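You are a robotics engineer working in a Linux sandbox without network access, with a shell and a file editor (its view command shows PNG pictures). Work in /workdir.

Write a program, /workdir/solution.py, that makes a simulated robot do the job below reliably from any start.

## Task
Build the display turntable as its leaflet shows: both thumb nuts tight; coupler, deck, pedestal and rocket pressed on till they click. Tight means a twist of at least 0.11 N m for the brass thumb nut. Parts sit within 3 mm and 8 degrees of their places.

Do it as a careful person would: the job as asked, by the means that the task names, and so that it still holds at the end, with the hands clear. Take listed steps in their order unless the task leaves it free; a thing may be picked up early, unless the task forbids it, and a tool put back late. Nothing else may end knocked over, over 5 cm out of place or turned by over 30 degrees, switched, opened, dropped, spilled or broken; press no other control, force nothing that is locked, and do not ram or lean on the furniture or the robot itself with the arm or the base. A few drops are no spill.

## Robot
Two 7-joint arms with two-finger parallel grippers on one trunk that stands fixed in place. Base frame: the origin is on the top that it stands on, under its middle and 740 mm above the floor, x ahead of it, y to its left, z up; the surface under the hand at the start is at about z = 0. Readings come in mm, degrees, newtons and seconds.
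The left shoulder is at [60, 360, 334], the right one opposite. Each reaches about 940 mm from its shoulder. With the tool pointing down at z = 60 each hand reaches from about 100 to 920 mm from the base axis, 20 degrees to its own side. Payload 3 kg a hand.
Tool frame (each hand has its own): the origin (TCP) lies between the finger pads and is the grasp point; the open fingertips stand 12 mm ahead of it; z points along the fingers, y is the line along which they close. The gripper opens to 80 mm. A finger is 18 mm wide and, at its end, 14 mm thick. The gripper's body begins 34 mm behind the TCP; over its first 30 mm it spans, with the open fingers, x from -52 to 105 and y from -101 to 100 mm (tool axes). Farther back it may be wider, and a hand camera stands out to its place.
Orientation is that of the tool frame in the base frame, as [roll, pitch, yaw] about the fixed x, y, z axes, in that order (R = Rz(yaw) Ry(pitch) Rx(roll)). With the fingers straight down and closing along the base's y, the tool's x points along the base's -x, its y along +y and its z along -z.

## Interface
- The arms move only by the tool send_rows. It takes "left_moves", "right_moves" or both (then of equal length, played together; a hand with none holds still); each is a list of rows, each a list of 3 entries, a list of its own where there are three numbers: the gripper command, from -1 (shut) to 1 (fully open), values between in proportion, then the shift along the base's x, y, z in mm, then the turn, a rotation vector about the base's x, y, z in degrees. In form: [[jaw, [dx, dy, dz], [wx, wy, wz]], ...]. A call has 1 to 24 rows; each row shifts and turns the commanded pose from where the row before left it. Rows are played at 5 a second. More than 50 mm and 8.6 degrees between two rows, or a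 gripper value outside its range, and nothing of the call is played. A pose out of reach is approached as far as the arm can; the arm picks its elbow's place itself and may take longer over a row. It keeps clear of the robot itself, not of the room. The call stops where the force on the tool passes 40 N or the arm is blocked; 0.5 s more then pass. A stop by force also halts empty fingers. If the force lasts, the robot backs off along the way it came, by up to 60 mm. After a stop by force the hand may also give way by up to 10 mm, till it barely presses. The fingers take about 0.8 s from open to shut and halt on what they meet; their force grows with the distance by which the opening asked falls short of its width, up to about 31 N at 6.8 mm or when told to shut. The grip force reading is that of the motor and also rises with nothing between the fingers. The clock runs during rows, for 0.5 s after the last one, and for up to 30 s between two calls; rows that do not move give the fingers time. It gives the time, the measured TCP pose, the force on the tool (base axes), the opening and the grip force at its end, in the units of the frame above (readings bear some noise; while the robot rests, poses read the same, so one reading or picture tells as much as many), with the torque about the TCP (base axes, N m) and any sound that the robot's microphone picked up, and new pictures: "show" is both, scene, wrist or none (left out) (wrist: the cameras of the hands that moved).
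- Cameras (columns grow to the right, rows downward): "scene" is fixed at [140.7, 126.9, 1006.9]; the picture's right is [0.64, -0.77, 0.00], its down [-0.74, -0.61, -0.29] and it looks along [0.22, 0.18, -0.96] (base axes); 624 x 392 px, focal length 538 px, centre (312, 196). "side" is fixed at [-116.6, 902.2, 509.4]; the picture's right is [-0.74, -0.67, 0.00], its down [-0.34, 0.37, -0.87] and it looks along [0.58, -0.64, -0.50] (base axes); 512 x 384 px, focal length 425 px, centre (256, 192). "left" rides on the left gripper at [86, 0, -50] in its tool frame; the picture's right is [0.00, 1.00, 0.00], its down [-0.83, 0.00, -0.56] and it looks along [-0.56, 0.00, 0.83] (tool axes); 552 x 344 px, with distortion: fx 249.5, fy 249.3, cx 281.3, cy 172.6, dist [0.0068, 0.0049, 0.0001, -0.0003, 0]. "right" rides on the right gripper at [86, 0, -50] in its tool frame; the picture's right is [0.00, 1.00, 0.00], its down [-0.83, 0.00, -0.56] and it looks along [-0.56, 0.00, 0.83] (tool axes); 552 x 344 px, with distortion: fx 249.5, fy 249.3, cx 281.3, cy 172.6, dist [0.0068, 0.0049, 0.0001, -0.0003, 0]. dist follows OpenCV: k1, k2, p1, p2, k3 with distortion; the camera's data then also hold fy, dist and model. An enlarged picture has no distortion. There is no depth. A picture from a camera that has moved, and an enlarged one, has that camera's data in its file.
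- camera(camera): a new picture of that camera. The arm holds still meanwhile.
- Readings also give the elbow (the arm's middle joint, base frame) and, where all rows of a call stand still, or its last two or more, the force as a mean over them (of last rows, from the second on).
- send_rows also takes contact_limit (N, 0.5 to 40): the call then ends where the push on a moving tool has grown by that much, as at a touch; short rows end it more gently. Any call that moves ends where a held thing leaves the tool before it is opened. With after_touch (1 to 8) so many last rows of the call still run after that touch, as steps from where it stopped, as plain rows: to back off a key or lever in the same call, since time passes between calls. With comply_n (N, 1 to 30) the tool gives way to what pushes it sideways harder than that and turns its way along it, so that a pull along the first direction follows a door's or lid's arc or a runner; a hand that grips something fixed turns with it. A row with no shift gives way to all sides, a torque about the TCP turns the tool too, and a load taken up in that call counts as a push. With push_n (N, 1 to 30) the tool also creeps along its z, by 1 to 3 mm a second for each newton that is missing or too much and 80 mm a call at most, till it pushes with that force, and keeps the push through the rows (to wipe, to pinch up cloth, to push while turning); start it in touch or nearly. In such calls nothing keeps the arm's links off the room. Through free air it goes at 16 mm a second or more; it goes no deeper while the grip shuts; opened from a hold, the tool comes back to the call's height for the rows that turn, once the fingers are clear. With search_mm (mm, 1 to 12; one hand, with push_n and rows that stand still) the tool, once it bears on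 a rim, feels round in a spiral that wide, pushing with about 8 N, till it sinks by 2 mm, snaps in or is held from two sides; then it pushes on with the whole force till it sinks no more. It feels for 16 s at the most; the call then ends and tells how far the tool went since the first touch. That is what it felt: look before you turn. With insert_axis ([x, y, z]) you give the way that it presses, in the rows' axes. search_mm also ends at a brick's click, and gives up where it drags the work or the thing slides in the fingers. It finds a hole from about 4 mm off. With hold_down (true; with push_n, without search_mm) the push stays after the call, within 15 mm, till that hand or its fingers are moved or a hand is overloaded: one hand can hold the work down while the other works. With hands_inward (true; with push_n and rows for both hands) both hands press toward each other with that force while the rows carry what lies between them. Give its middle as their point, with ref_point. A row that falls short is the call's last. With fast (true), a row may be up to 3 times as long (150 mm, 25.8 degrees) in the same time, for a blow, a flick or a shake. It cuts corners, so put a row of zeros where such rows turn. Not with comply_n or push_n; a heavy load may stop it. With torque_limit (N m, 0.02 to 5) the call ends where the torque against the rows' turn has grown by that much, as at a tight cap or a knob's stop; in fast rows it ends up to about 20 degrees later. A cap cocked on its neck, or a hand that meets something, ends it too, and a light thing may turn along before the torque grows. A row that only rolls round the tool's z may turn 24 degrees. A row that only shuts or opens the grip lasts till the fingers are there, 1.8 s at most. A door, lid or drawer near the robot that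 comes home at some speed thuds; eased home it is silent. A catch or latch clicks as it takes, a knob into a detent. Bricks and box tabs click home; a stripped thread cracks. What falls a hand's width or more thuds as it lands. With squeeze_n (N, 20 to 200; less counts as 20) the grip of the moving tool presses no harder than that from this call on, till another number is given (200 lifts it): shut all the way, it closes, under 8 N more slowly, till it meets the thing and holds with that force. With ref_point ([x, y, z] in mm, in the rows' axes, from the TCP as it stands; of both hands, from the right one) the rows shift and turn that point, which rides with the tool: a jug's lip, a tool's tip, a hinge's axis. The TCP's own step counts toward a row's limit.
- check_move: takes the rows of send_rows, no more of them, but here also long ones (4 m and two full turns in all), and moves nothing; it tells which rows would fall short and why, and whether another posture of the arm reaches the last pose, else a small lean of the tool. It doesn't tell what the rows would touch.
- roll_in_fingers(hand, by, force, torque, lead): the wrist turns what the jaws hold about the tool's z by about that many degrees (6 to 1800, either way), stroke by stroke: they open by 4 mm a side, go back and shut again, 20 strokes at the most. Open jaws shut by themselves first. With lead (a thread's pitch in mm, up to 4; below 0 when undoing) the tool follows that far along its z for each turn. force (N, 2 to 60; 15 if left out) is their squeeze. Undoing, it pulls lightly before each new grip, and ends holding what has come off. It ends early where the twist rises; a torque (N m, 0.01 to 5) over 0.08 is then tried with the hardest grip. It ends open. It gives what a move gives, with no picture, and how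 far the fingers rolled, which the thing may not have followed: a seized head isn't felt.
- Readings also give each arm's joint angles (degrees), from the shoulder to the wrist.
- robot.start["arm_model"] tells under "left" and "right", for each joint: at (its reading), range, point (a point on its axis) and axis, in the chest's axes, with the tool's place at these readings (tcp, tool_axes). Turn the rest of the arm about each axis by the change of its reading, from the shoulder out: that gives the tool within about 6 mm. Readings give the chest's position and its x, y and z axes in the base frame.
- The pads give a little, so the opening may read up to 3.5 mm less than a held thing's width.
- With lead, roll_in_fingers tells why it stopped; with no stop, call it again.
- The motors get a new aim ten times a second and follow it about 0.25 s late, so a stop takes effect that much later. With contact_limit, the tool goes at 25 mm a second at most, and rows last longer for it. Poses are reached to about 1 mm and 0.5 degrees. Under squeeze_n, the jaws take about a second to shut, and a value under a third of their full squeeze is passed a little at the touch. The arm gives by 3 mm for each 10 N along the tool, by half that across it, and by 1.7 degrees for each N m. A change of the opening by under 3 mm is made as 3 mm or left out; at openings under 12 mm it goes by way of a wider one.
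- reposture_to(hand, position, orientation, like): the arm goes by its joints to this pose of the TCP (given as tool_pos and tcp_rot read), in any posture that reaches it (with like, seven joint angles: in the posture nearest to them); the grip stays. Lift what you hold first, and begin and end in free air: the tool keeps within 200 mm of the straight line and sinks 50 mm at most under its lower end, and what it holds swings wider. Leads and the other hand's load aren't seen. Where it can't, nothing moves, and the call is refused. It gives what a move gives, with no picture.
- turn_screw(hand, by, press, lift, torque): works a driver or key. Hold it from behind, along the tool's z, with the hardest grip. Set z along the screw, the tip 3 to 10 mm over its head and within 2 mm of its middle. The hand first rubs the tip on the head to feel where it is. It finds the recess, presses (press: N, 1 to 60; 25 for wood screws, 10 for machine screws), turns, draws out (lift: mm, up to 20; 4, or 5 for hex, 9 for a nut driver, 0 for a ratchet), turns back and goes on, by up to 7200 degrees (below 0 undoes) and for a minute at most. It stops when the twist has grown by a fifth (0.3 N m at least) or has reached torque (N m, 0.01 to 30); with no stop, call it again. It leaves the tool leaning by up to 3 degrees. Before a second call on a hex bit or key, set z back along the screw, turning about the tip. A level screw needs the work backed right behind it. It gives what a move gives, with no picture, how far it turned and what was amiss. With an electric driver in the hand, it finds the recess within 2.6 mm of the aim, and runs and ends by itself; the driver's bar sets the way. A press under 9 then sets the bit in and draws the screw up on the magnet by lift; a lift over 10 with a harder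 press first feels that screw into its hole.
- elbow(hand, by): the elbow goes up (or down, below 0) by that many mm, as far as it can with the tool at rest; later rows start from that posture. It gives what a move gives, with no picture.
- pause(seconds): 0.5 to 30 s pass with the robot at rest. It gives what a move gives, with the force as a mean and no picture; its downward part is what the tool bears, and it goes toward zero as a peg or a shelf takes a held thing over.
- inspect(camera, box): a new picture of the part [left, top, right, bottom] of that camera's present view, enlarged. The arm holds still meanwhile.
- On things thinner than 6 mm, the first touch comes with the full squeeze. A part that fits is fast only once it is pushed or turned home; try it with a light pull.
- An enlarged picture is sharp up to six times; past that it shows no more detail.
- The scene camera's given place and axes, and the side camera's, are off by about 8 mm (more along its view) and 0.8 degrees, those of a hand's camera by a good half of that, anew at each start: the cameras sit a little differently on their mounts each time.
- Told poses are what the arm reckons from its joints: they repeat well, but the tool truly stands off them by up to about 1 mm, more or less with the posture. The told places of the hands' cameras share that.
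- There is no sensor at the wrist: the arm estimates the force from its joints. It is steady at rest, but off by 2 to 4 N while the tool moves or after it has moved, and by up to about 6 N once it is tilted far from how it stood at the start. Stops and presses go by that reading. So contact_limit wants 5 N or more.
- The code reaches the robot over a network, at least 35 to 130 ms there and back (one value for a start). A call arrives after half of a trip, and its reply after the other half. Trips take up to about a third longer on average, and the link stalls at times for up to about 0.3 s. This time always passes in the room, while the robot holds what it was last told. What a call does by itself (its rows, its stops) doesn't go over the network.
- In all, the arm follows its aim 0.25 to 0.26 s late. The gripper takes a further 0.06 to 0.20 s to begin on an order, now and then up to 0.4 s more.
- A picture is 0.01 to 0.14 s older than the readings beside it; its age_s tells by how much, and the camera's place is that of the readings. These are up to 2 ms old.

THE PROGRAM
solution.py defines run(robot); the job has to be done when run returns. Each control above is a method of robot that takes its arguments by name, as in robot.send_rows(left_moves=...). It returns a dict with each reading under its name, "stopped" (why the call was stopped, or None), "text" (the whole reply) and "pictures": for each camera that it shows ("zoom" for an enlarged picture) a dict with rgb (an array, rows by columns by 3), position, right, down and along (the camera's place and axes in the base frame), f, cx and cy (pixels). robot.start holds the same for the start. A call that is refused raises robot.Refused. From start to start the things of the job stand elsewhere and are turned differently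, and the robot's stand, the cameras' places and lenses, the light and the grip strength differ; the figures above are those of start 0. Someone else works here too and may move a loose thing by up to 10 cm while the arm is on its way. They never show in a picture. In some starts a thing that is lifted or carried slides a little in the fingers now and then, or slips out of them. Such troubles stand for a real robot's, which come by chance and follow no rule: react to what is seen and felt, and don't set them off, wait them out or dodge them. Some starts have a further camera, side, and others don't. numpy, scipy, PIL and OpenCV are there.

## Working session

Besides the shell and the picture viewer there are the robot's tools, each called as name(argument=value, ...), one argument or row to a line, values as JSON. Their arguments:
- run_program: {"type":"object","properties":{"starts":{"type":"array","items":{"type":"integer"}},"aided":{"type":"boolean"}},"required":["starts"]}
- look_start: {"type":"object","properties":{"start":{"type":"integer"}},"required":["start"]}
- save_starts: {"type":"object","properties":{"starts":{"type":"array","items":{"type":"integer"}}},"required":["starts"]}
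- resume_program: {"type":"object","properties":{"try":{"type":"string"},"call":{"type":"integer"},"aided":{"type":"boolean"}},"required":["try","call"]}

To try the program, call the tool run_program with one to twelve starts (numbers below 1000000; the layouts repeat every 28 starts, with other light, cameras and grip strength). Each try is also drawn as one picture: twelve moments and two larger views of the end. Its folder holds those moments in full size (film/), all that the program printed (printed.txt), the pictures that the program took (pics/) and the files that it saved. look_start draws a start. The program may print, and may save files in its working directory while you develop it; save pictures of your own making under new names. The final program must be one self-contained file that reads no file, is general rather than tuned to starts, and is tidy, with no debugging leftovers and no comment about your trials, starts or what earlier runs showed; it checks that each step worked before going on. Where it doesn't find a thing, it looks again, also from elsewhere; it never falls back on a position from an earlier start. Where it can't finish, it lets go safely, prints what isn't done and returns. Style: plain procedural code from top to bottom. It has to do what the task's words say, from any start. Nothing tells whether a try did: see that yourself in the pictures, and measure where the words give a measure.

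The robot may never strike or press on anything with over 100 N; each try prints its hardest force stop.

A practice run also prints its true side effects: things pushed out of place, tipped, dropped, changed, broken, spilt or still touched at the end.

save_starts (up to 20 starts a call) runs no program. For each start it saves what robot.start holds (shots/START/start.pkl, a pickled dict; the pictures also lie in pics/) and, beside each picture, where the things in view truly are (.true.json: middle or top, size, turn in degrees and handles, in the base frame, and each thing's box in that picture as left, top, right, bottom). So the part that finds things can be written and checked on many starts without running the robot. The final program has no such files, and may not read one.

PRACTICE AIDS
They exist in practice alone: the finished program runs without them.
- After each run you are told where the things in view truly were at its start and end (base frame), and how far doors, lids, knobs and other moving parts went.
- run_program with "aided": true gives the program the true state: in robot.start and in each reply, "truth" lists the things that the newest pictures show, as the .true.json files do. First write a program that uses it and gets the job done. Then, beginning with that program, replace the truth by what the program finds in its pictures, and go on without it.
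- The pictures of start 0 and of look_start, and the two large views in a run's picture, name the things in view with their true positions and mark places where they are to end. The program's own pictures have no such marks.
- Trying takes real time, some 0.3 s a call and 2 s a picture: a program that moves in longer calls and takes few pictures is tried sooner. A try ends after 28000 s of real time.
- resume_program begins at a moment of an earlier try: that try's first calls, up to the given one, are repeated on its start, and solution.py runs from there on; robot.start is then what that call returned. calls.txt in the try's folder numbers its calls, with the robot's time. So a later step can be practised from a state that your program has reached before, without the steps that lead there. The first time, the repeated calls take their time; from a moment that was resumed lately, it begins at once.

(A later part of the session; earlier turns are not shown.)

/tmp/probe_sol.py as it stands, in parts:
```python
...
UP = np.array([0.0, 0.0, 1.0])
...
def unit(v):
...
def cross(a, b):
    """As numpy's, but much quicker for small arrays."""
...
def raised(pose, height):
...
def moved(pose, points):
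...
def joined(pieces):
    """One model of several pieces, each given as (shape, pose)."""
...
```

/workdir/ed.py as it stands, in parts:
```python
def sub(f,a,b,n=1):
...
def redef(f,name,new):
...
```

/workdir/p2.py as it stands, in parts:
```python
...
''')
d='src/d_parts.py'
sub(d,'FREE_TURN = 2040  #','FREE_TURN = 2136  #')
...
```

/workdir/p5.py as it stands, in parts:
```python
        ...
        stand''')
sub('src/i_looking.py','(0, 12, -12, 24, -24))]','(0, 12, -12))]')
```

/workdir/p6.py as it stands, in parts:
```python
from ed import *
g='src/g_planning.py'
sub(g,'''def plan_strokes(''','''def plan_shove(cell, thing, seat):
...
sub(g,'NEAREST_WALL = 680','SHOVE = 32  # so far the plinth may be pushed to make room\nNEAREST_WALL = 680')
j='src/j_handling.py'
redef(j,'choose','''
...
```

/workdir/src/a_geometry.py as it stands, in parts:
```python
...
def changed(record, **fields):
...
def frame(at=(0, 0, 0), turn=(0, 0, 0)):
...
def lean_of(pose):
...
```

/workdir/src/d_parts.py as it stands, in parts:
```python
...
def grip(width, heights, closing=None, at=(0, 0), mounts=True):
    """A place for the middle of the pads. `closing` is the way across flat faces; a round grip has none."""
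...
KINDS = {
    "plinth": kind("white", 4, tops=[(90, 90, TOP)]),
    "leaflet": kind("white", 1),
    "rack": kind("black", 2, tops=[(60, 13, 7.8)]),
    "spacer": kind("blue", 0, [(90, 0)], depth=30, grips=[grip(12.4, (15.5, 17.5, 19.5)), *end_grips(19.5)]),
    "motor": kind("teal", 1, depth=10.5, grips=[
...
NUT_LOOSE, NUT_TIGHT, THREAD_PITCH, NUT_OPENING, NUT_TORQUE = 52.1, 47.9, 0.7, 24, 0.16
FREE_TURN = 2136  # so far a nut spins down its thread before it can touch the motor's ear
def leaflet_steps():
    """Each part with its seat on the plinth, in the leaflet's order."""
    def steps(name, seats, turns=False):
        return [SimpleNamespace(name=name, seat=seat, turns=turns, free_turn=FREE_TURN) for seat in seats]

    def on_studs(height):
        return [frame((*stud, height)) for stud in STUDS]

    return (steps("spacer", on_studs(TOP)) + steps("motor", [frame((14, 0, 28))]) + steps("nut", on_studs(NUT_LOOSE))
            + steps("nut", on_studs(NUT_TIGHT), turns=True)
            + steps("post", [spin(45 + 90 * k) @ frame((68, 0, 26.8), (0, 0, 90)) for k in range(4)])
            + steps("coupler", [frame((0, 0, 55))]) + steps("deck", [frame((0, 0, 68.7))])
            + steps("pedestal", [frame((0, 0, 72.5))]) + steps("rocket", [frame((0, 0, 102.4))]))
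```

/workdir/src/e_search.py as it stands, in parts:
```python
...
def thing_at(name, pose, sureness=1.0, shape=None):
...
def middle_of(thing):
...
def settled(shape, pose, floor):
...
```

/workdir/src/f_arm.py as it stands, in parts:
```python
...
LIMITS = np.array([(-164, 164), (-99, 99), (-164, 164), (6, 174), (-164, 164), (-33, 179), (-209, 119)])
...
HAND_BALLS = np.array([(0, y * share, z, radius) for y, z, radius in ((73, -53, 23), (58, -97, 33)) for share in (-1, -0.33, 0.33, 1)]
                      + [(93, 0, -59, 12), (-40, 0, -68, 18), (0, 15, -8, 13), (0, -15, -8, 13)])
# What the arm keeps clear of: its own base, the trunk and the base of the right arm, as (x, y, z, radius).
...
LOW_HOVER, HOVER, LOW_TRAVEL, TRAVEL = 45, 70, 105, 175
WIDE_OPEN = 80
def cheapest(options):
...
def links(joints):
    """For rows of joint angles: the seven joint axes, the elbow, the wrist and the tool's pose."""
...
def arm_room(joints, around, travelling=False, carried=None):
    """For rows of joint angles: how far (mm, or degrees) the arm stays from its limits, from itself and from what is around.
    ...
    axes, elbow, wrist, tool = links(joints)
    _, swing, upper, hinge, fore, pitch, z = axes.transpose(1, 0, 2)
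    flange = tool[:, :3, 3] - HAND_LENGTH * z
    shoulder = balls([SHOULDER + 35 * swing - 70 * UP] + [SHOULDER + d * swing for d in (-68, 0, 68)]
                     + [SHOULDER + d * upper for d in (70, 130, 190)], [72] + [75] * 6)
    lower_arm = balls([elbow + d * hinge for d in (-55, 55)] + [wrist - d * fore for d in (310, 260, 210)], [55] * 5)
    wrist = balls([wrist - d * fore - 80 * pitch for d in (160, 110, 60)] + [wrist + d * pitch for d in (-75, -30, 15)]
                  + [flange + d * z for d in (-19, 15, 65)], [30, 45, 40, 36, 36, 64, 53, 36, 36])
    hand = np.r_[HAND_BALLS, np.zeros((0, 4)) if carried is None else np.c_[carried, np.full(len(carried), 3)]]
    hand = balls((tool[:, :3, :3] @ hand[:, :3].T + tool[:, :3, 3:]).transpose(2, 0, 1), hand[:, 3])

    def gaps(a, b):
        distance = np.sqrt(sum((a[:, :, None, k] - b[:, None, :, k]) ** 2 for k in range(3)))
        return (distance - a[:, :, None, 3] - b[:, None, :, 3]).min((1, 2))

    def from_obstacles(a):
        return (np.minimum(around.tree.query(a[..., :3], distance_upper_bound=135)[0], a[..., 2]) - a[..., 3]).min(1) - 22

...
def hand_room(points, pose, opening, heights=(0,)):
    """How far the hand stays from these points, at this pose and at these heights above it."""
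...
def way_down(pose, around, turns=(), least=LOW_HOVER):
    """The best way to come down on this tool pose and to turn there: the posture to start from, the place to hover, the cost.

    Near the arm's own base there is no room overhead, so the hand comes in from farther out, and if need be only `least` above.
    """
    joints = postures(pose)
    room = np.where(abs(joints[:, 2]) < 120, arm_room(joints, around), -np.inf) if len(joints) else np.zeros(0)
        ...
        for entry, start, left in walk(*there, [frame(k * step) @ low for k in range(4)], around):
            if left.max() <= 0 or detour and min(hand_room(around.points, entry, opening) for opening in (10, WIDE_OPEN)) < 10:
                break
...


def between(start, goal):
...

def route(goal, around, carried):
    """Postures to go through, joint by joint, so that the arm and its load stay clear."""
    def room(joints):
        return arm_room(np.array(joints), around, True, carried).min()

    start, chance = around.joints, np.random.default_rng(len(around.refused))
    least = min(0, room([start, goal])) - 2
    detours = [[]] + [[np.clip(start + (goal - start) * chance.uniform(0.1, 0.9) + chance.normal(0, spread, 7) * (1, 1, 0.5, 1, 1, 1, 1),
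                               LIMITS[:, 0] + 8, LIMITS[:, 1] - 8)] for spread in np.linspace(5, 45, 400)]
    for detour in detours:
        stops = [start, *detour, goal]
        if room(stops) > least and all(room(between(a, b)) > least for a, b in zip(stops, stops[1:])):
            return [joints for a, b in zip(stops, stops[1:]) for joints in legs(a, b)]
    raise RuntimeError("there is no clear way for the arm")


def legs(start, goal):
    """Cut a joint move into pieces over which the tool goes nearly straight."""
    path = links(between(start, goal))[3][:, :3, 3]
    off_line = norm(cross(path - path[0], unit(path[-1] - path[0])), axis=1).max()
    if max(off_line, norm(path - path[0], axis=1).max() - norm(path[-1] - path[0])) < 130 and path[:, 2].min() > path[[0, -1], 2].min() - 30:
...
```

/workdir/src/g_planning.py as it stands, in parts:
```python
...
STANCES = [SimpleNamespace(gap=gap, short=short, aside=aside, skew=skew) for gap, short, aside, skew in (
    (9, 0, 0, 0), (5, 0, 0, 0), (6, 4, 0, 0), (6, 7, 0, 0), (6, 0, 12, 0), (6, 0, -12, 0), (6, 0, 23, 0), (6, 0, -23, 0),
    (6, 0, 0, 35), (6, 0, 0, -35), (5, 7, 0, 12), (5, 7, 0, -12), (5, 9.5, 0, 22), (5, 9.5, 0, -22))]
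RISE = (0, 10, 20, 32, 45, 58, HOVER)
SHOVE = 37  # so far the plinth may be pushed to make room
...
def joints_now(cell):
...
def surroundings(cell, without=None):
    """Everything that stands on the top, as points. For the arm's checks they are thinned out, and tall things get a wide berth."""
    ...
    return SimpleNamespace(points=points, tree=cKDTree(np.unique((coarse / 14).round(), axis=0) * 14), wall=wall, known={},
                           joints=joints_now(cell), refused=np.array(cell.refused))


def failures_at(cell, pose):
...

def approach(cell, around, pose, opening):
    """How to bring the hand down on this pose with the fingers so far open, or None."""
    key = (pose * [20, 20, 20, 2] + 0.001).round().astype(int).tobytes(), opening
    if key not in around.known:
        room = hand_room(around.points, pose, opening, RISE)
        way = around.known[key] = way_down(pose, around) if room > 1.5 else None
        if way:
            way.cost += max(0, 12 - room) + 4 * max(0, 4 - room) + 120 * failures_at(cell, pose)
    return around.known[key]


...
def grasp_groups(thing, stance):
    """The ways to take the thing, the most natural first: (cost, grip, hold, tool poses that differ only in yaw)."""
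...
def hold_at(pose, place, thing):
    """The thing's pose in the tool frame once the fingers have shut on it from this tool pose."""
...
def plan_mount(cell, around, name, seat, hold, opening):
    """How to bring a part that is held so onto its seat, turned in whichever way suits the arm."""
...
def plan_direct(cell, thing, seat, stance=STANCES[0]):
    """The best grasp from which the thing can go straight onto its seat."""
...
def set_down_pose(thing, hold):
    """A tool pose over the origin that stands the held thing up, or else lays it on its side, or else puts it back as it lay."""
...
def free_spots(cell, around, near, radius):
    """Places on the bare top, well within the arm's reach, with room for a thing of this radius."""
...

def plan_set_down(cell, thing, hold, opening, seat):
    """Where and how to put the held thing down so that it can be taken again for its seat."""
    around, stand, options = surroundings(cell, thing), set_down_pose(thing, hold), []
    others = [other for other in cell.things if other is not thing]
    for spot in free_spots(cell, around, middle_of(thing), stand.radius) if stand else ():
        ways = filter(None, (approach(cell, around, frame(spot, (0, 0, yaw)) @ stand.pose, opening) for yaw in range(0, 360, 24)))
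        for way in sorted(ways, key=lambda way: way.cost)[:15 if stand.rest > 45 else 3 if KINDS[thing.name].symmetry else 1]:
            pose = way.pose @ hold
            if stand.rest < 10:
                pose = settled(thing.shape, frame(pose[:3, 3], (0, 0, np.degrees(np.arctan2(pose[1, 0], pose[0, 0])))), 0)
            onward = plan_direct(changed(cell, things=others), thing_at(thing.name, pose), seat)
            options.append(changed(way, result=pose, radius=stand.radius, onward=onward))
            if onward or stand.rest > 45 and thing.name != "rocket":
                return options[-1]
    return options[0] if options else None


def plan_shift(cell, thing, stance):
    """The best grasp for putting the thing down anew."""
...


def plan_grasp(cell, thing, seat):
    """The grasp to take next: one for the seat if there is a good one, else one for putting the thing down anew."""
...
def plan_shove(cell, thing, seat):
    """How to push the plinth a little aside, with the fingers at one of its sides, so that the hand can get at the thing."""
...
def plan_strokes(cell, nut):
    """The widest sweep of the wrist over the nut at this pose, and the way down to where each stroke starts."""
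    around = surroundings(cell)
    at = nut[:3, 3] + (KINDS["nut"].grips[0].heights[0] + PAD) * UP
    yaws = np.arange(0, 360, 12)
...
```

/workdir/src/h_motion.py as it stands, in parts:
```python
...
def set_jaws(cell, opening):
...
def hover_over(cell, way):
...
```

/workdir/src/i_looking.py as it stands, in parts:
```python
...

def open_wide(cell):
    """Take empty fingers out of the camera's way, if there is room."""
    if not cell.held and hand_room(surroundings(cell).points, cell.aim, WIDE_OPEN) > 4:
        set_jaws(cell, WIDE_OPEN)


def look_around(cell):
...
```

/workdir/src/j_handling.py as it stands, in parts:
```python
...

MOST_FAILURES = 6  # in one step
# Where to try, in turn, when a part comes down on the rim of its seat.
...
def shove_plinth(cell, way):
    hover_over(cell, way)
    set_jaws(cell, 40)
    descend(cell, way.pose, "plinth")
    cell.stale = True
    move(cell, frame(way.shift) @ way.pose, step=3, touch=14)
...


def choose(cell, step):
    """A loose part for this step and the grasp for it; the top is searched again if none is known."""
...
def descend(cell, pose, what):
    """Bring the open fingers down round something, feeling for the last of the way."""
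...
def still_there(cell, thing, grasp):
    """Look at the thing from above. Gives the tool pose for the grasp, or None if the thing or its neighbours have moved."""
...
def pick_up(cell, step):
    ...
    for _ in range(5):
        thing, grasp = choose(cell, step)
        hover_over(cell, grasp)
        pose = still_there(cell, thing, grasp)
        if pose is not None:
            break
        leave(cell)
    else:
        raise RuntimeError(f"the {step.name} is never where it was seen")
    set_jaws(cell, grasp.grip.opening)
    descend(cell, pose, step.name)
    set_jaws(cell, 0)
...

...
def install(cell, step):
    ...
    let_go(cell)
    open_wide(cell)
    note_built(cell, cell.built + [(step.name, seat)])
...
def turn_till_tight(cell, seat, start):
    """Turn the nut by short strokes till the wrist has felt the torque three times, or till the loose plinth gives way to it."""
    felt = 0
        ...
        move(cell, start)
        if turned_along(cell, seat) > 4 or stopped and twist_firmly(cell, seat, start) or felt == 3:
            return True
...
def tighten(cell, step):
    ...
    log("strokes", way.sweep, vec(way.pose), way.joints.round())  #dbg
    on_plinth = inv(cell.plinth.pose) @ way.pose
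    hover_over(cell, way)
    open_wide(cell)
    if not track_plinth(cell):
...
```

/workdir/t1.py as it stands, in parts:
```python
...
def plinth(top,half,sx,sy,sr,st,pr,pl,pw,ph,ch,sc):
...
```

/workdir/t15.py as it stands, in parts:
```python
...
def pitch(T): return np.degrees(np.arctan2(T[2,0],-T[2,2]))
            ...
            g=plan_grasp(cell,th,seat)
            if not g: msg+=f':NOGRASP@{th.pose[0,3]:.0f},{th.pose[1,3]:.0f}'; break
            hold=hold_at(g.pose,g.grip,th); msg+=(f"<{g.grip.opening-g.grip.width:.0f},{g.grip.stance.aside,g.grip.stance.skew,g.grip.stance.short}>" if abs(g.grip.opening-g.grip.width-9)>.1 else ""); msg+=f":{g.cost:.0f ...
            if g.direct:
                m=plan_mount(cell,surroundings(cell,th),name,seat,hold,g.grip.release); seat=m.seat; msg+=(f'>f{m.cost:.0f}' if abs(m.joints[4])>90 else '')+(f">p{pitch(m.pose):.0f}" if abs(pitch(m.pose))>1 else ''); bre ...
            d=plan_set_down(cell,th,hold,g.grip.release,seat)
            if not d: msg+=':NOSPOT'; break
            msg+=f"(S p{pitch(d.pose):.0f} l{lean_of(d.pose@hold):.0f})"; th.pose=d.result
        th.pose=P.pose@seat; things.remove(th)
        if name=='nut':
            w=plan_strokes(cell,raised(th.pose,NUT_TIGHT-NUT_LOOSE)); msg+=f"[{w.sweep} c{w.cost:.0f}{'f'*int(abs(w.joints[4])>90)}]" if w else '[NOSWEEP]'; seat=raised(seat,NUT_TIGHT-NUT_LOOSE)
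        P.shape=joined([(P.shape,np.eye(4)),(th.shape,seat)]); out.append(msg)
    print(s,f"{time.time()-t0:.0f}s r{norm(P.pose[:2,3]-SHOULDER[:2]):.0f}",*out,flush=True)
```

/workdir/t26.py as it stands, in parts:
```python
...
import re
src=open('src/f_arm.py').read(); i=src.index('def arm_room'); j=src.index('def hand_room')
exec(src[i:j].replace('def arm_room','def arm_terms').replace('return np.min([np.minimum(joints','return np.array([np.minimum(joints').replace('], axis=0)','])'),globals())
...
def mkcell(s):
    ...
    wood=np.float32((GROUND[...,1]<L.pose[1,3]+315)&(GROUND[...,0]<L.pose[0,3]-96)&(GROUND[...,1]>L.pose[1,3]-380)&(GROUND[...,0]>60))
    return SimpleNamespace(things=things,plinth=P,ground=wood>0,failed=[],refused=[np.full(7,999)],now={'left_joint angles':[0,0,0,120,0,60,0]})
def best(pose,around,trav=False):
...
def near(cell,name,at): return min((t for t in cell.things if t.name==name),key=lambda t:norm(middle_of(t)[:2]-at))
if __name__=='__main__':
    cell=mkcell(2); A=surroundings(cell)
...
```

```bash
cd /workdir; export OMP_NUM_THREADS=1 OPENBLAS_NUM_THREADS=1; cp -r src src_bak5; cat ed.py | head -30; cat > /tmp/e.py <<'E'
from ed import *
F='src/f_arm.py'
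sub(F,"""+ [(93, 0, -59, 12), (-40, 0, -68, 18), (0, 15, -8, 13), (0, -15, -8, 13)])""","""+ [(93, 0, -59, 12), (-40, 0, -68, 18)])""")
sub(F,"""    hand = np.r_[HAND_BALLS, np.zeros((0, 4)) if carried is None else np.c_[carried, np.full(len(carried), 3)]]
""","""    fingers = [(0, side * (around.opening / 2 + 5), -8, 13) for side in (1, -1)]
    hand = np.r_[HAND_BALLS, fingers, np.zeros((0, 4)) if carried is None else np.c_[carried, np.full(len(carried), 3)]]
""")
sub(F,"min(hand_room(around.points, entry, opening) for opening in (10, WIDE_OPEN)) < 10","hand_room(around.points, entry, around.opening) < 10")
redef(F,'route','''def route(goal, around, carried):
    """Postures to go through, joint by joint, so that the arm and its load stay clear and the hand stays high.

    Where an end of the way is cramped, that much less room will do near it.
    """
    def clear(joints):
        at = links(joints)[3][:, :3, 3]
        allowance = (lack - 0.1 * norm(at[:, None] - ends, axis=2)).max(1, initial=0) + 2
        return at[:, 2].min() > ends[:, 2].min(initial=TRAVEL) - 25 and (arm_room(joints, around, True, carried) + allowance).min() > 0

    start, chance = around.joints, np.random.default_rng(len(around.refused))
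    ends, lack = links(np.array([start, goal]))[3][:, :3, 3], -arm_room(np.array([start, goal]), around, True, carried)
    detours = [[]] + [[np.clip(start + (goal - start) * chance.uniform(0.1, 0.9) + chance.normal(0, spread, 7) * (1, 1, 0.5, 1, 1, 1, 1),
                               LIMITS[:, 0] + 8, LIMITS[:, 1] - 8)] for spread in np.linspace(5, 45, 600)]
    for detour in detours:
        stops = [start, *detour, goal]
        if clear(np.array(stops)) and all(clear(between(a, b)) for a, b in zip(stops, stops[1:])):
            return [joints for a, b in zip(stops, stops[1:]) for joints in legs(a, b)]
    raise RuntimeError("there is no clear way for the arm")
''')
G='src/g_planning.py'
sub(G,"joints=joints_now(cell), refused=np.array(cell.refused))",'joints=joints_now(cell), opening=cell.now["left_opening"], refused=np.array(cell.refused))')
redef(G,'approach','''def approach(cell, around, pose, opening):
    """How to bring the hand down on this pose with the fingers so far open, or None."""
    key = (pose * [20, 20, 20, 2] + 0.001).round().astype(int).tobytes(), opening
    if key not in around.known:
        room, failures = hand_room(around.points, pose, opening, RISE), failures_at(cell, pose)
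        way = around.known[key] = way_down(pose, changed(around, opening=opening)) if room > 1.5 and failures < 2 else None
        if way:
            way.cost += max(0, 12 - room) + 4 * max(0, 4 - room) + 120 * failures
    return around.known[key]
''')
redef(G,'plan_set_down','''def plan_set_down(cell, thing, hold, opening, seat):
    """Where and how to put the held thing down so that it can be taken again: for its seat, or at least to stand it up."""
    around, stand, options = surroundings(cell, thing), set_down_pose(thing, hold), []
    after = changed(cell, things=[other for other in cell.things if other is not thing])
    for spot in free_spots(cell, around, middle_of(thing), stand.radius) if stand else ():
        ways = filter(None, (approach(cell, around, frame(spot, (0, 0, yaw)) @ stand.pose, opening) for yaw in range(0, 360, 24)))
        for way in sorted(ways, key=lambda way: way.cost)[:15 if stand.rest > 45 else 3 if KINDS[thing.name].symmetry else 1]:
            pose = way.pose @ hold
            if stand.rest < 10:
                pose = settled(thing.shape, frame(pose[:3, 3], (0, 0, np.degrees(np.arctan2(pose[1, 0], pose[0, 0])))), 0)
            lying = thing_at(thing.name, pose)
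            options.append(changed(way, result=pose, radius=stand.radius, onward=plan_direct(after, lying, seat)))
            if options[-1].onward or stand.rest > 45 and thing.name != "rocket" and plan_shift(after, lying, STANCES[0], only_forward=True):
                return options[-1]
    return options[0] if options else None
''')
redef(G,'plan_shift','''def plan_shift(cell, thing, stance, only_forward=False):
    """The best grasp for putting the thing down anew; with `only_forward`, it must then be nearer to upright."""
    around, best = surroundings(cell, thing), None
    for cost, place, hold, poses in grasp_groups(thing, stance):
        if best and cost + 10 > best.cost:
            break
        stand = set_down_pose(thing, hold)
        if stand and not (only_forward and stand.rest > lean_of(thing.pose) - 45 or best and cost + stand.cost > best.cost):
            for way in filter(None, (approach(cell, around, pose, place.opening) for pose in poses)):
                best = cheapest([best, changed(way, cost=cost + stand.cost + way.cost, grip=place, direct=False)])
    return None if only_forward and best and best.cost > 230 else best
''')
sub(G,"""    around = surroundings(cell)
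    at = nut[:3, 3]""","""    around = changed(surroundings(cell), opening=NUT_OPENING)
    at = nut[:3, 3]""")
I='src/i_looking.py'
redef(I,'open_wide','''def open_wide(cell):
    """Take empty fingers out of the camera's way, if there is room."""
    around = changed(surroundings(cell), opening=WIDE_OPEN)
    if not cell.held and hand_room(around.points, cell.aim, WIDE_OPEN) > 4 and arm_room(around.joints[None], around) > 0:
        set_jaws(cell, WIDE_OPEN)
''')
J='src/j_handling.py'
sub(J,"""    hover_over(cell, way)
    set_jaws(cell, 40)
""","""    set_jaws(cell, 40)
    hover_over(cell, way)
""")
sub(J,"""        thing, grasp = choose(cell, step)
        hover_over(cell, grasp)
        pose = still_there(cell, thing, grasp)
""","""        thing, grasp = choose(cell, step)
        set_jaws(cell, grasp.grip.opening)
        hover_over(cell, grasp)
        pose = still_there(cell, thing, grasp)
        set_jaws(cell, grasp.grip.opening)
""")
sub(J,"""    set_jaws(cell, grasp.grip.opening)
    descend(cell, pose, step.name)""","""    descend(cell, pose, step.name)""")
sub(J,"""    on_plinth = inv(cell.plinth.pose) @ way.pose
    hover_over(cell, way)""","""    on_plinth = inv(cell.plinth.pose) @ way.pose
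    set_jaws(cell, NUT_OPENING)
    hover_over(cell, way)""")
sub(J,"felt the torque three times","felt the torque twice")
sub(J,"or felt == 3:","or felt == 2:")
sub(J,"MOST_FAILURES = 6","MOST_FAILURES = 8")
D='src/d_parts.py'
sub(D,"""    def steps(name, seats, turns=False):
        return [SimpleNamespace(name=name, seat=seat, turns=turns, free_turn=FREE_TURN) for seat in seats]""","""    def steps(name, seats, turns=False, free_turn=0):
        return [SimpleNamespace(name=name, seat=seat, turns=turns, free_turn=free_turn) for seat in seats]""")
sub(D,"""steps("nut", on_studs(NUT_TIGHT), turns=True)
""","""steps("nut", on_studs(NUT_TIGHT), turns=True, free_turn=FREE_TURN) + steps("nut", on_studs(NUT_TIGHT), turns=True)
""")
sub(D,'''"""Each part with its seat on the plinth, in the leaflet's order."""''','''"""Each part with its seat on the plinth, in the leaflet's order. The nuts are gone over twice, as one can ease the other."""''')
E
python /tmp/e.py; cat dev.py | head -30; cat src/a_geometry.py | sed -n 1,69p
```

```text
def sub(f,a,b,n=1):
    s=open(f).read(); assert s.count(a)>=1,(f,a); open(f,'w').write(s.replace(a,b) if n==0 else s.replace(a,b,n))
def redef(f,name,new):
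    "replace a top-level def"
    import re
    s=open(f).read(); m=re.search(r'^def '+name+r'\(.*?(?=^\S|\Z)',s[s.index('def '+name+'('):].replace('def '+name+'(','def '+name+'(',1),re.S|re.M)
    i=s.index('def '+name+'('); m=re.search(r'\n\n\n(?=\S)',s[i:]); j=i+m.start() if m else len(s.rstrip('\n'))
    open(f,'w').write(s[:i]+new.strip('\n')+s[j:] if new.strip() else s[:i].rstrip('\n')+s[j:])
import pickle,glob,time,sys
def load(*names):
    g={}
    exec('\n'.join(open(f).read() for f in sorted(glob.glob('src/*.py')) if f[4] in names),g); return g
globals().update(load(*'abc'))
np.set_printoptions(precision=2,suppress=True,linewidth=200)
def vec(T): return np.r_[T[:3,3],turn_of(T)]
def camT(p):
    T=np.eye(4); T[:3,:3]=Rotation.from_matrix(np.array([p['right'],p['down'],p['along']]).T).as_matrix(); T[:3,3]=p['position']; return T
def readT(r,h):
    T=np.eye(4); T[:3,:3]=Rotation.from_euler('xyz',r[h+'_tcp_rot'],degrees=True).as_matrix(); T[:3,3]=r[h+'_tool_pos']; return T
def mkview(p,fix=np.eye(4)):
    return SimpleNamespace(told=camT(p),camera=camT(p)@fix,f=p['f'],centre=np.array([p['cx'],p['cy']])-0.5,rgb=p['rgb'],size=np.array(p['rgb'].shape[1::-1]),image=cv2.GaussianBlur(p['rgb'].astype(np.float32),(0,0),0.8),screens=[])
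def draw(view,items,scale=2,screens=()):
    im=cv2.resize(np.uint8(view.image)[:,:,::-1],None,fx=scale,fy=scale,interpolation=cv2.INTER_CUBIC)
    for m,T in items:
        for a in (outline(view,m,T,screens)[1]+0.5)*scale-0.5: cv2.circle(im,(int(a[0]*16),int(a[1]*16)),8,(255,0,255),-1,cv2.LINE_AA,4)
    return im
RUNS=sorted(glob.glob('runs/03[12]_*'))
"""Build the display turntable: spacers, motor, thumb nuts, roller posts, coupler, deck, pedestal, rocket.

Every part has a small solid model. The hand cameras find the parts by matching these models to the
pictures, and each move is checked against them before it is made. Lengths are in mm and angles in
degrees; a pose is a 4 x 4 matrix in the base frame.
"""
from itertools import product
from types import SimpleNamespace

import cv2
import numpy as np
from numpy.linalg import inv, norm
from scipy.spatial import ConvexHull, cKDTree
from scipy.spatial.transform import Rotation

UP = np.array([0.0, 0.0, 1.0])


def changed(record, **fields):
    return SimpleNamespace(**{**vars(record), **fields})


# ---------------------------------------------------------------- poses

def unit(v):
    return v / np.maximum(norm(v, axis=-1, keepdims=True), 1e-9)


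def cross(a, b):
    """As numpy's, but much quicker for small arrays."""
    return a.take((1, 2, 0), -1) * b.take((2, 0, 1), -1) - a.take((2, 0, 1), -1) * b.take((1, 2, 0), -1)


def frame(at=(0, 0, 0), turn=(0, 0, 0)):
    pose = np.eye(4)
    pose[:3, :3] = cv2.Rodrigues(np.radians(np.array(turn, float)))[0]
    pose[:3, 3] = at
    return pose


def spin(angle):
    return frame(turn=(0, 0, angle))


def raised(pose, height):
    return frame((0, 0, height)) @ pose


def pointing_down(at, yaw, pitch=0):
    """A tool pose. With a pitch above 0 the hand leans away from its camera, which then rides high."""
    return frame(at, (0, 0, yaw)) @ frame(turn=(0, 180 + pitch, 0))


def moved(pose, points):
    return np.asarray(points, float) @ pose[:3, :3].T + pose[:3, 3]


def turn_of(pose):
    return Rotation.from_matrix(pose[:3, :3]).as_rotvec(degrees=True)


def lean_of(pose):
    return np.degrees(np.arccos(np.clip(pose[2, 2], -1, 1)))


def apart(a, b):
    """The distance and the angle between two poses."""
    return norm(a[:3, 3] - b[:3, 3]), norm(turn_of(inv(a) @ b))
```

```bash
cd /workdir; export OMP_NUM_THREADS=1 OPENBLAS_NUM_THREADS=1; cat > t33.py <<'E'
from t26 import *
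def go(cell,q,opening,without=None,carried=np.zeros((0,3))):
    cell.now['left_opening']=opening
    try: n=len(route(q,surroundings(cell,without),carried)); m='' if n<3 else f'~{n}'
    except RuntimeError: m='!NOWAY'
    cell.now['left_joint angles']=q; return m
def load_of(th,hold): c=th.shape.corners; return moved(hold,c[::max(1,len(c)//24)])
def do(cell,th,seat):
    name=th.name; msg=name[:3]
    for k in range(5):
        g=plan_grasp(cell,th,seat)
        if not g:
            w=plan_shove(cell,th,seat)
            if not w: return msg+f':NOGRASP@{th.pose[0,3]:.0f},{th.pose[1,3]:.0f}',seat
            cell.plinth.pose=frame(unit(w.shift)*SHOVE)@cell.plinth.pose; msg+=':SHOVE'+go(cell,w.joints,40); continue
        st=g.grip.stance; hold=hold_at(g.pose,g.grip,th); msg+=(f"<{STANCES.index(st)}>" if st is not STANCES[0] else "")+f":{g.cost:.0f}"+(f"p{pitch(g.pose):.0f}" if abs(pitch(g.pose))>1 else '')+('f' if abs(g.joints[4])>90 else '')+go(cell,g.joints,g.grip.opening)
        if g.direct:
            m=plan_mount(cell,surroundings(cell,th),name,seat,hold,g.grip.release)
            return msg+(f'>f{m.cost:.0f}' if abs(m.joints[4])>90 else '')+(f">p{pitch(m.pose):.0f}" if abs(pitch(m.pose))>1 else '')+go(cell,m.joints,g.grip.width,th,load_of(th,hold)),m.seat
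        d=plan_set_down(cell,th,hold,g.grip.release,seat)
        if not d: return msg+':NOSPOT',seat
        msg+=f"(S p{pitch(d.pose):.0f} l{lean_of(d.pose@hold):.0f})"+go(cell,d.joints,g.grip.width,th,load_of(th,hold)); th.pose=d.result
        if 45<lean_of(th.pose)<135 and name!='rocket': th.pose=settled(th.shape,frame(middle_of(th),unit(cross(UP,th.pose[:3,2]))*(90-lean_of(th.pose)))@frame(-middle_of(th))@th.pose,0)
    return msg+':LOOP',seat
def cell_of(s):
    cell=mkcell(s); cell.now['left_opening']=80; cell.now['left_joint angles']=np.array([50,-10,0,120,0,80,50.]); cell.first_place=cell.plinth.pose; return cell
def mount(cell,th,seat):
    P=cell.plinth; cell.things.remove(th); P.shape=joined([(P.shape,np.eye(4)),(th.shape,seat)])
if __name__=='__main__':
  for s in map(int,sys.argv[1:]):
    cell=cell_of(s); P=cell.plinth; out=[]; t0=time.time()
    for name,seat in [(q.name,q.seat) for q in leaflet_steps() if not q.turns]:
        c=[t for t in cell.things if t.name==name]
        if not c: out.append(name[:3]+':absent'); continue
        msg,seat=do(cell,c[0],seat)
        if name=='nut':
            seat=raised(seat,NUT_TIGHT-NUT_LOOSE); cell.things.remove(c[0]); w=plan_strokes(cell,P.pose@seat); cell.things.append(c[0]); msg+=f"[{w.sweep} c{w.cost:.0f}{'f'*int(abs(w.joints[4])>90)}{go(cell,w.joints,24)}]" if w else '[NOSWEEP]'
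        mount(cell,c[0],seat); out.append(msg)
    print(s,f"{time.time()-t0:.0f}s",*out,flush=True)
E
(timeout 570 python t33.py 0 1 2 3 4 5 6 7 8 9 10 11 12 13 > o1.txt 2>&1 &  timeout 570 python t33.py 14 15 16 17 18 19 20 21 22 23 24 25 26 27 > o2.txt 2>&1; wait); cat o1.txt o2.txt
```

```text
Traceback (most recent call last):
  File "/workdir/t33.py", line 38, in <module>
    mount(cell,c[0],seat); out.append(msg)
    ~~~~~^^^^^^^^^^^^^^^^
  File "/workdir/t33.py", line 28, in mount
    P=cell.plinth; cell.things.remove(th); P.shape=joined([(P.shape,np.eye(4)),(th.shape,seat)])
                   ~~~~~~~~~~~~~~~~~~^^^^
ValueError: The truth value of an array with more than one element is ambiguous. Use a.any() or a.all()
Traceback (most recent call last):
  File "/workdir/t33.py", line 38, in <module>
    mount(cell,c[0],seat); out.append(msg)
    ~~~~~^^^^^^^^^^^^^^^^
  File "/workdir/t33.py", line 28, in mount
    P=cell.plinth; cell.things.remove(th); P.shape=joined([(P.shape,np.eye(4)),(th.shape,seat)])
                   ~~~~~~~~~~~~~~~~~~^^^^
ValueError: The truth value of an array with more than one element is ambiguous. Use a.any() or a.all()
```

```bash
cd /workdir; export OMP_NUM_THREADS=1 OPENBLAS_NUM_THREADS=1; python - <<'E'
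from ed import *
sub('t33.py',"cell.things.remove(th); P.shape","cell.things=[t for t in cell.things if t is not th]; P.shape")
sub('t33.py',"cell.things.remove(c[0]); w=plan_strokes(cell,P.pose@seat); cell.things.append(c[0]);","cell.things=[t for t in cell.things if t is not c[0]]; w=plan_strokes(cell,P.pose@seat);")
E
(timeout 570 python t33.py 0 1 2 3 4 5 6 7 8 9 10 11 12 13 > o1.txt 2>&1 &  timeout 570 python t33.py 14 15 16 17 18 19 20 21 22 23 24 25 26 27 > o2.txt 2>&1; wait); cat o1.txt o2.txt
```

```text
0 95s spa:34 spa:45>f37 mot:91p-5f>f32>p-5 nut:48[96 c83] nut:60>f42[96 c92f] pos:36 pos:37 pos:43>f39 pos:84>f50 cou:72p50(S p50 l0):66 dec:47 ped:68 roc:19(S p-0 l95):97p35>p-60
1 131s spa:38 spa:84p50(S p50 l0):42>f38 mot:66f>f36 nut<3>:159p50(S p50 l0):49[96 c83] nut:45>f40[96 c95f] pos:51f pos:31 pos:64>f38 pos<2>:106p45(S p45 l0):67>f43 cou:53 dec:89 ped:48p30(S p30 l0):59 roc:108p40>p-62
2 111s spa:57>f39 spa:115p35f>p35 mot:89p-10f>f19>p-10 nut:51>f40[96 c91f] nut:116>f84[72 c167f] pos:49>f40 pos:58>f41 pos:103p-10>f46>p-10 pos:30p-5(S p-5 l0):15(S p-0 l0):144p15>f96>p15 cou:86p60(S p60 l0):50>f42 dec:83f>f42 ped:66>f59 roc:114p35>p-60
3 67s spa:76f spa:48>f39 mot:78p45(S p45 l0):55p5>p5 nut:28[96 c83] nut:45>f40[96 c108f] pos:62 pos:23 pos:108p40(S p40 l0):61p10>f29>p10 pos:87>f51 cou:69f dec:51 ped:51 roc<4>:94p-15(S p-15 l102):113p45f>p-57
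4 93s spa:40 spa:69f>f30 mot:90p-10f>f21>p-10 nut:48[96 c88] nut:45>f41[96 c92f] pos:53p5f>p5 pos:36 pos:60>f45 pos:40p-20(S p-20 l0):42>f39 cou:77p55(S p55 l0):73 dec:74 ped:83 roc:145p40>p-62
5 54s spa:91f spa:37 mot:79p-5f>p-5 nut:65f[120 c67] nut:32[120 c83] pos:59p-10f>p-10 pos:36 pos:46>f40 pos:70p5>p5 cou:72p55(S p55 l0):25 dec:41 ped:33 roc:109p45>p-57
14 83s spa:13 spa:30 mot:85p10f>p10 nut:13[96 c67] nut<6>:169p-15f(S p55 l20)~3:28[96 c83] pos:60f pos:29 pos:124p35(S p35 l0):72p20>p20 pos:56p5>p5 cou:112f dec:22 ped:31 roc:124p40f>p-62
15 101s spa:48>f39 spa:35 mot:68p5f>p5 nut:SHOVE:113p50(S p50 l0):38[96 c85] nut:23[96 c72] pos:34 pos:43>f39 pos:27 pos:42 cou:78p55(S p55 l0):24 dec:27 ped:49p30(S p30 l0):34 roc:9(S p-0 l102):197p40>p-62
16 82s spa:44f spa:36p30(S p30 l0):32 mot:68p40(S p40 l0):57p5f>p5 nut:13[120 c67] nut:36[120 c82] pos:21 pos:13 pos:46>f38 pos:50p5>p5 cou:69p50(S p50 l0):49 dec:20 ped:11(S p-0 l0):29 roc:15(S p-0 l102):170p40>p-62
17 72s spa:37p30~3(S p30 l0):42>f40 spa:52>f38 mot:73>f49 nut:58[120 c101] nut:51>f40[96 c92f] pos:74p5>p5 pos:36 pos:46>f39 pos:65p-5>f46>p-5 cou:75>f73 dec:107f>f83 ped:107>f105 roc:120p45>p-57
18 54s spa:13 spa:35p30(S p30 l0):28 mot:73p40(S p40 l0):39 nut:14[120 c65] nut:65f[120 c81] pos:63f pos:21 pos:129f>f31 pos:43 cou:68p50(S p50 l0):26 dec:41 ped:79 roc:140p40f>p-62
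19 91s spa:37 spa:42>f37 mot:135p-5f>f45>p-5~4 nut<3>:151p50(S p50 l0):57[120 c83] nut:51>f40[96 c95f] pos:58f pos:25 pos:64p10>f29>p10 pos:73p10>f25>p10 cou:88f dec:81f ped:59 roc:11(S p-0 l102):196p40>p-62
20 53s spa:16 spa:33 mot:73p5f>p5 nut<1>:134p-25f(S p55 l10):15[96 c69] nut:33[96 c85] pos:82p-10>p-10 pos:20 pos:44>f39 pos:45 cou:79p55(S p55 l0):28 dec:42 ped:41 roc:111p45>p-57
```

```bash
cd /workdir; export OMP_NUM_THREADS=1 OPENBLAS_NUM_THREADS=1; nohup python t33.py 22 23 6 7 8 9 10 11 12 13 21 24 25 26 27 > o1.txt 2>&1 &
cd /workdir; cat src/b_shapes.py | sed -n 1,126p; sed -n 1,94p src/c_vision.py
```

```text
# ---------------------------------------------------------------- solid models

def box(xs, ys, zs):
    return np.array([[x, y, z] for x in xs for y in ys for z in zs], float)


def ring(radius, z, at=(0, 0)):
    count = int(np.clip(4 * np.ceil(2.6 * np.sqrt(radius)), 16, 96))
    angle = np.arange(count) * 2 * np.pi / count
    radius *= 2 / (1 + np.cos(np.pi / count))
    return np.c_[at[0] + radius * np.cos(angle), at[1] + radius * np.sin(angle), np.full(count, float(z))]


def lathe(profile, at=(0, 0)):
    widest = max(radius for radius, _ in profile)
    return np.vstack([(ring(widest, 0) * radius / widest) + [*at, z] for radius, z in profile])


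def fourfold(colour, points, first=0):
    return [(colour, moved(spin(first + 90 * k), points)) for k in range(4)]


def inside(planes, points):
    return (points @ planes[:, :3].T + planes[:, 3]).max(1) < 0


def edge_rows(a, b, normal_1, normal_2, step):
    """Points along an edge, each with the edge's way, its two face normals and its share of the length."""
    count = max(1, round(norm(b - a) / step))
    points = a + (np.arange(count)[:, None] + 0.5) / count * (b - a)
    return np.c_[points, np.tile([*unit(b - a), *normal_1, *normal_2, norm(b - a) / count], (count, 1))]


def make_shape(solids, marks=(), step=1.0):
    """A model from convex solids (colour, corners) and flat marks (corners, normal).

    A solid without a colour takes up room and hides things, but is not looked for in a picture.
    """
    hulls = [ConvexHull(points) for _, points in solids]
    planes = [np.unique(hull.equations.round(5), axis=0) for hull in hulls]
    edges, skin = [np.zeros((0, 13))], []
    for k, ((colour, points), hull) in enumerate(zip(solids, hulls)):
        normals, rows = hull.equations[:, :3], []
        for i, (corners, neighbours) in enumerate(zip(hull.simplices, hull.neighbors)):
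            n = int(np.ptp(points[corners], axis=0).max() / (3 * step)) + 1
            skin.append(np.array([(a, b, n - a - b) for a in range(n + 1) for b in range(n + 1 - a)]) @ points[corners] / n)
            rows += [edge_rows(*points[np.delete(corners, c)], normals[i], normals[j], step)
                     for c, j in enumerate(neighbours) if j > i and normals[i] @ normals[j] < 0.99999]
        rows = np.vstack(rows)
        for other in [planes[j] for j in range(len(solids)) if j != k and solids[j][0] == colour]:
            at, a, b = rows[:, :3], 0.3 * rows[:, 6:9], 0.3 * rows[:, 9:12]
            seam = (inside(other, at + a - b) | inside(other, at - a + b)) & ~inside(other, at + a + b)
            rows = rows[~seam]
        if colour:
            edges.append(rows)
    for points, normal in marks:
        edges += [edge_rows(a, b, normal, normal, step) for a, b in zip(points, np.roll(points, -1, 0))]
    edges, skin = np.vstack(edges), np.vstack(skin)
    bend = (edges[:, 6:9] * edges[:, 9:12]).sum(1)
    corners = np.vstack([points for _, points in solids])
    middle = (corners.min(0) + corners.max(0)) / 2
    return SimpleNamespace(
        solids=solids, marks=list(marks), planes=planes, corners=corners, middle=middle,
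        radius=norm(corners - middle, axis=1).max(), at=edges[:, :3], way=edges[:, 3:6], normal_1=edges[:, 6:9],
        normal_2=edges[:, 9:12], length=edges[:, 12], sharp=(bend < 0.8) | (bend > 0.99999),
        skin=skin[np.unique((skin / (2 * step)).round(), axis=0, return_index=True)[1]])


def joined(pieces):
    """One model of several pieces, each given as (shape, pose)."""
    return make_shape([(colour, moved(pose, points)) for shape, pose in pieces for colour, points in shape.solids],
                      [(moved(pose, points), pose[:3, :3] @ normal) for shape, pose in pieces for points, normal in shape.marks], 1.2)


def bore(radius, top):
    return [(ring(radius, top), UP), (ring(radius, 0), -UP)]


TOP = 26.5
STUDS = [(14, 31.5), (14, -31.5)]
STUD_SOLIDS = [("black", lathe([(1.95, TOP), (1.95, 55.7), (1.3, 56.5)], at)) for at in STUDS]
FIN = np.array([[x, y, z] for x, z in ((8, 8.2), (22.1, -0.5), (22.1, 12.2), (11, 30)) for y in (-1, 1)])
SHAPES = {
    "plinth": make_shape(
        [(None, box((-90, 90), (-90, 90), (0, TOP - 0.5))), ("white", box((-88.8, 88.8), (-88.8, 88.8), (TOP - 0.3, TOP)))]
        + STUD_SOLIDS + fourfold("card", box((65, 71), (-6, 6), (TOP, TOP + 8.8)), 45), step=1.2),
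    "spacer": make_shape([("blue", lathe([(6.2, 0), (6.2, 19.5)]))], bore(2.35, 19.5), 0.6),
    "motor": make_shape(
        [("teal", lathe([(24, 0), (24, 19.5)])), ("teal", lathe([(5.1, 19.5), (5.1, 25.5)], (-14, 0))),
         ("teal", lathe([(3.3, 25.5), (3.3, 34.7)], (-14, 0))), ("teal", box((18.5, 29.4), (-13.2, 13.2), (0.6, 18.4))),
         ("teal", box((29.4, 39.3), (-11.5, 11.5), (4, 18.4))), (None, box((39.3, 47), (-8, 8), (10, 12)))]
        + [("teal", np.r_[lathe([(5.9, 18), (5.9, 19.5)], (0, side * 31.2)), box((-9.5, 9.5), (side * 21.3,), (18, 19.5))])
           for side in (1, -1)], [(ring(2.37, 19.5, (0, side * 31.5)), UP) for side in (1, -1)], 0.8),
    "nut": make_shape([("brass", lathe([(9, 3.7), (9, 12.7)])), ("brass", lathe([(6, 0), (6, 3.7)]))], bore(2.35, 12.7), 0.6),
    "post": make_shape(
        [("black", box((-10, 10), (-7, 7), (0, 24))),
         ("white", moved(frame((0, 0, 33), (90, 0, 0)), lathe([(7, -3.25), (8, -2.25), (8, 2.25), (7, 3.25)])))]
        + [("black", box((-4.8, 4.8), (side * 3.6, side * 6.8), (24, 36.5))) for side in (1, -1)], step=0.8),
    "coupler": make_shape(
        [("black", lathe([(8.4, 0), (8.4, 10.8)])), ("black", lathe([(10.4, 10.8), (10.4, 13.4)])),
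         ("black", lathe([(4.9, 13.4), (4.9, 24.3), (3.7, 25.5)]))]
        + fourfold("black", box((9, 38), (-3.7, 3.7), (10.8, 13.4))), step=0.8),
    "deck": make_shape([("card", lathe([(80, 0), (80, 4)])), ("card", lathe([(15, 4), (15, 18.6)]))], step=1.5),
    "pedestal": make_shape(
        [("black", lathe([(21.9, 0), (21.9, 21), (14, 26.5)])), ("black", lathe([(14, 26.5), (14, 30)])),
         ("brass", lathe([(4, 30), (4, 40), (3, 41)]))], [(ring(15.3, 0), -UP)]),
    "rocket": make_shape(
        [("steel", lathe([(9.5, 0), (9.5, 11.6)])), ("white", lathe([(9.5, 11.6), (12.05, 22), (12.55, 40), (12.03, 58)])),
         ("red", lathe([(12.03, 58), (7.86, 74.8), (1.4, 86.6)]))] + fourfold("red", FIN), [(ring(4.33, 0), -UP)]),
    "rack": make_shape([("black", box((-60.5, 60.5), (-13.5, 13.5), (0, 7.8)))]
                       + [(None, lathe([(1.55, 7.8), (1.55, 13.4)], (x, 0))) for x in (-45, -15, 15, 45)], step=1.2),
    "leaflet": make_shape([("white", np.array([[x, y + d, z] for x in (-210, 210) for y, z in ((-96, 0), (90, 265)) for d in (0, 2)]))],
                          step=4),
}


def finger_boxes(opening):
    """The room that the two fingers take up, as (low corner, high corner) in the tool frame."""
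    half = opening / 2
    return np.array([np.sort([(-wide, side * half, back), (wide, side * (half + thick), front)], axis=0) for side in (1, -1)
                     for wide, thick, back, front in ((9.2, 14.5, -9, 11.8), (11, 27, -40, -9))])


def finger_shape(opening):
    return make_shape([(None, box(*corners.T)) for corners in finger_boxes(opening - 0.6)], step=5)

# ---------------------------------------------------------------- matching models to pictures

def project(view, points):
    seen = moved(inv(view.camera), points)
    return seen[..., :2] / np.maximum(seen[..., 2:], 1) * view.f + view.centre


def hidden(shape, points, eye):
    """Which points the shape hides from the eye; all in the shape's frame."""
    rays = eye - points
    points = points + 0.4 * unit(rays)
    covered = np.zeros(len(points), bool)
    for (_, corners), planes in zip(shape.solids, shape.planes):
        middle = corners.mean(0)
        near = np.flatnonzero(norm(cross(middle - points, unit(rays)), axis=1) < norm(corners - middle, axis=1).max())
        slope = rays[near] @ planes[:, :3].T
        reach = -(points[near] @ planes[:, :3].T + planes[:, 3] + 0.03) / np.where(abs(slope) < 1e-9, 1e-9, slope)
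        covered[near] |= np.where(slope < 0, reach, 0).max(1, initial=0) < np.where(slope >= 0, reach, 1).min(1, initial=1)
    return covered


def outline(view, shape, pose, screens=()):
    """The edge points of the shape that the view should show: their indices, pixels, normals and weights."""
    eye = moved(inv(pose), view.camera[:3, 3])
    front_1, front_2 = (((eye - shape.at) * normal).sum(1) > 0 for normal in (shape.normal_1, shape.normal_2))
    index = np.flatnonzero((front_1 != front_2) | (shape.sharp & front_1))
    pixels = project(view, moved(pose, shape.at[index]))
    index = index[((pixels > 4) & (pixels < view.size - 5)).all(1)]
    for screen, place in [(shape, pose), *view.screens, *screens]:
        index = index[~hidden(screen, moved(inv(place) @ pose, shape.at[index]), moved(inv(place), view.camera[:3, 3]))]
    pixels = project(view, moved(pose, shape.at[index]))
    way = unit(project(view, moved(pose, shape.at[index] + 0.1 * shape.way[index])) - pixels)
    return index, pixels, way[:, ::-1] * [-1, 1], shape.length[index] * np.where((front_1 & front_2)[index], 0.4, 1)


def nearest_edges(view, pixels, normals, reach):
    """How far along its normal each pixel has a clear edge, and how clear that is (0 to 1)."""
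    steps = np.arange(-reach - 1.5, reach + 1.6, 0.5)
    lines = pixels[:, None] + steps[None, :, None] * normals[:, None]
    beside = (normals[:, ::-1] * [1, -1])[:, None]
    colour = sum(cv2.remap(view.image, np.float32(lines + k * beside), None, cv2.INTER_LINEAR, borderMode=cv2.BORDER_REPLICATE)
                 for k in (-1.5, 0, 1.5)) / 3
    change, steps = norm(colour[:, 4:] - colour[:, :-4], axis=2), steps[3:-3]
    peak = (change[:, 1:-1] >= change[:, :-2]) & (change[:, 1:-1] > change[:, 2:])
    best = np.argmax(peak * np.sqrt(np.minimum(change[:, 1:-1], 60)) * np.exp(-0.7 * (steps / reach) ** 2), 1)
    each = np.arange(len(pixels))
    before, at, after = (change[each, best + k] for k in range(3))
    fine = 0.25 * np.clip((before - after) / np.minimum(before - 2 * at + after, -1e-6), -1, 1)
    return steps[best] + fine, np.clip((at - 3) / 12, 0, 1) * peak[each, best]


def fit(views, shape, pose, spread, reach, axes=np.eye(3), about=None, screens=()):
    """Move the shape's outline onto the edges in the views; gives its pose and the share of the outline that matches.

    `spread` tells how far it is likely to be shifted along and turned round `axes`, at the model's point `about`.
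    """
    pose, total, prior = pose.copy(), np.zeros(6), 1 / np.maximum(spread, 1e-3) ** 2
    for reach in np.geomspace(reach, 0.3, 6):
        pivot = moved(pose, shape.middle if about is None else about)
        rows, whole = [], 0
        for view in views:
            index, pixels, normals, weight = outline(view, shape, pose, screens)
            if len(index):
                points = moved(pose, shape.at[index])
                seen = moved(inv(view.camera), points)
                pixel_size = seen[:, 2] / view.f
                offset, clear = nearest_edges(view, pixels, normals, max(2, reach / np.median(pixel_size)))
                pull = np.c_[normals, -(normals * seen[:, :2]).sum(1) / seen[:, 2]] @ view.camera[:3, :3].T
                rows.append(np.c_[pull @ axes, np.radians(cross(points - pivot, pull)) @ axes, offset * pixel_size,
                                  clear * weight, pixel_size])
                whole += weight.sum()
        if whole < 10:
            return pose, 0.0
        rows = np.vstack(rows)
        slopes, (offset, weight, pixel_size), step = rows[:, :6], rows[:, 6:].T, np.zeros(6)
        for share in (0.8, 0.5, 0.3, 0.25):
            scale = np.maximum(0.6 * pixel_size, reach * share)
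            trust = 0.3 * weight / scale ** 2 / (1 + ((offset - slopes @ step) / scale) ** 2) ** 2
            step = np.linalg.solve(slopes.T @ (slopes * trust[:, None]) + np.diag(prior), slopes.T @ (trust * offset) - prior * total)
        total += step
        pose = frame(pivot + axes @ step[:3], axes @ step[3:]) @ frame(-pivot) @ pose
    return pose, float(weight[abs(offset - slopes @ step) < np.maximum(1.2 * pixel_size, 0.2)].sum() / whole)


def painted(view, shape, pose, colours, size, corner=(0, 0)):
    """A picture of the shape that holds, at each pixel, 1 + the place of its colour in `colours`."""
    canvas = np.zeros(size[::-1], np.uint8)
    solids = [(colour, moved(pose, points)) for colour, points in shape.solids if colour in colours]
    for colour, points in sorted(solids, key=lambda solid: solid[1][:, 2].mean()):
        hull = cv2.convexHull(np.int32((project(view, points) - corner) * 16))
        cv2.fillConvexPoly(canvas, hull, colours.index(colour) + 1, cv2.LINE_8, 4)
    return canvas
```

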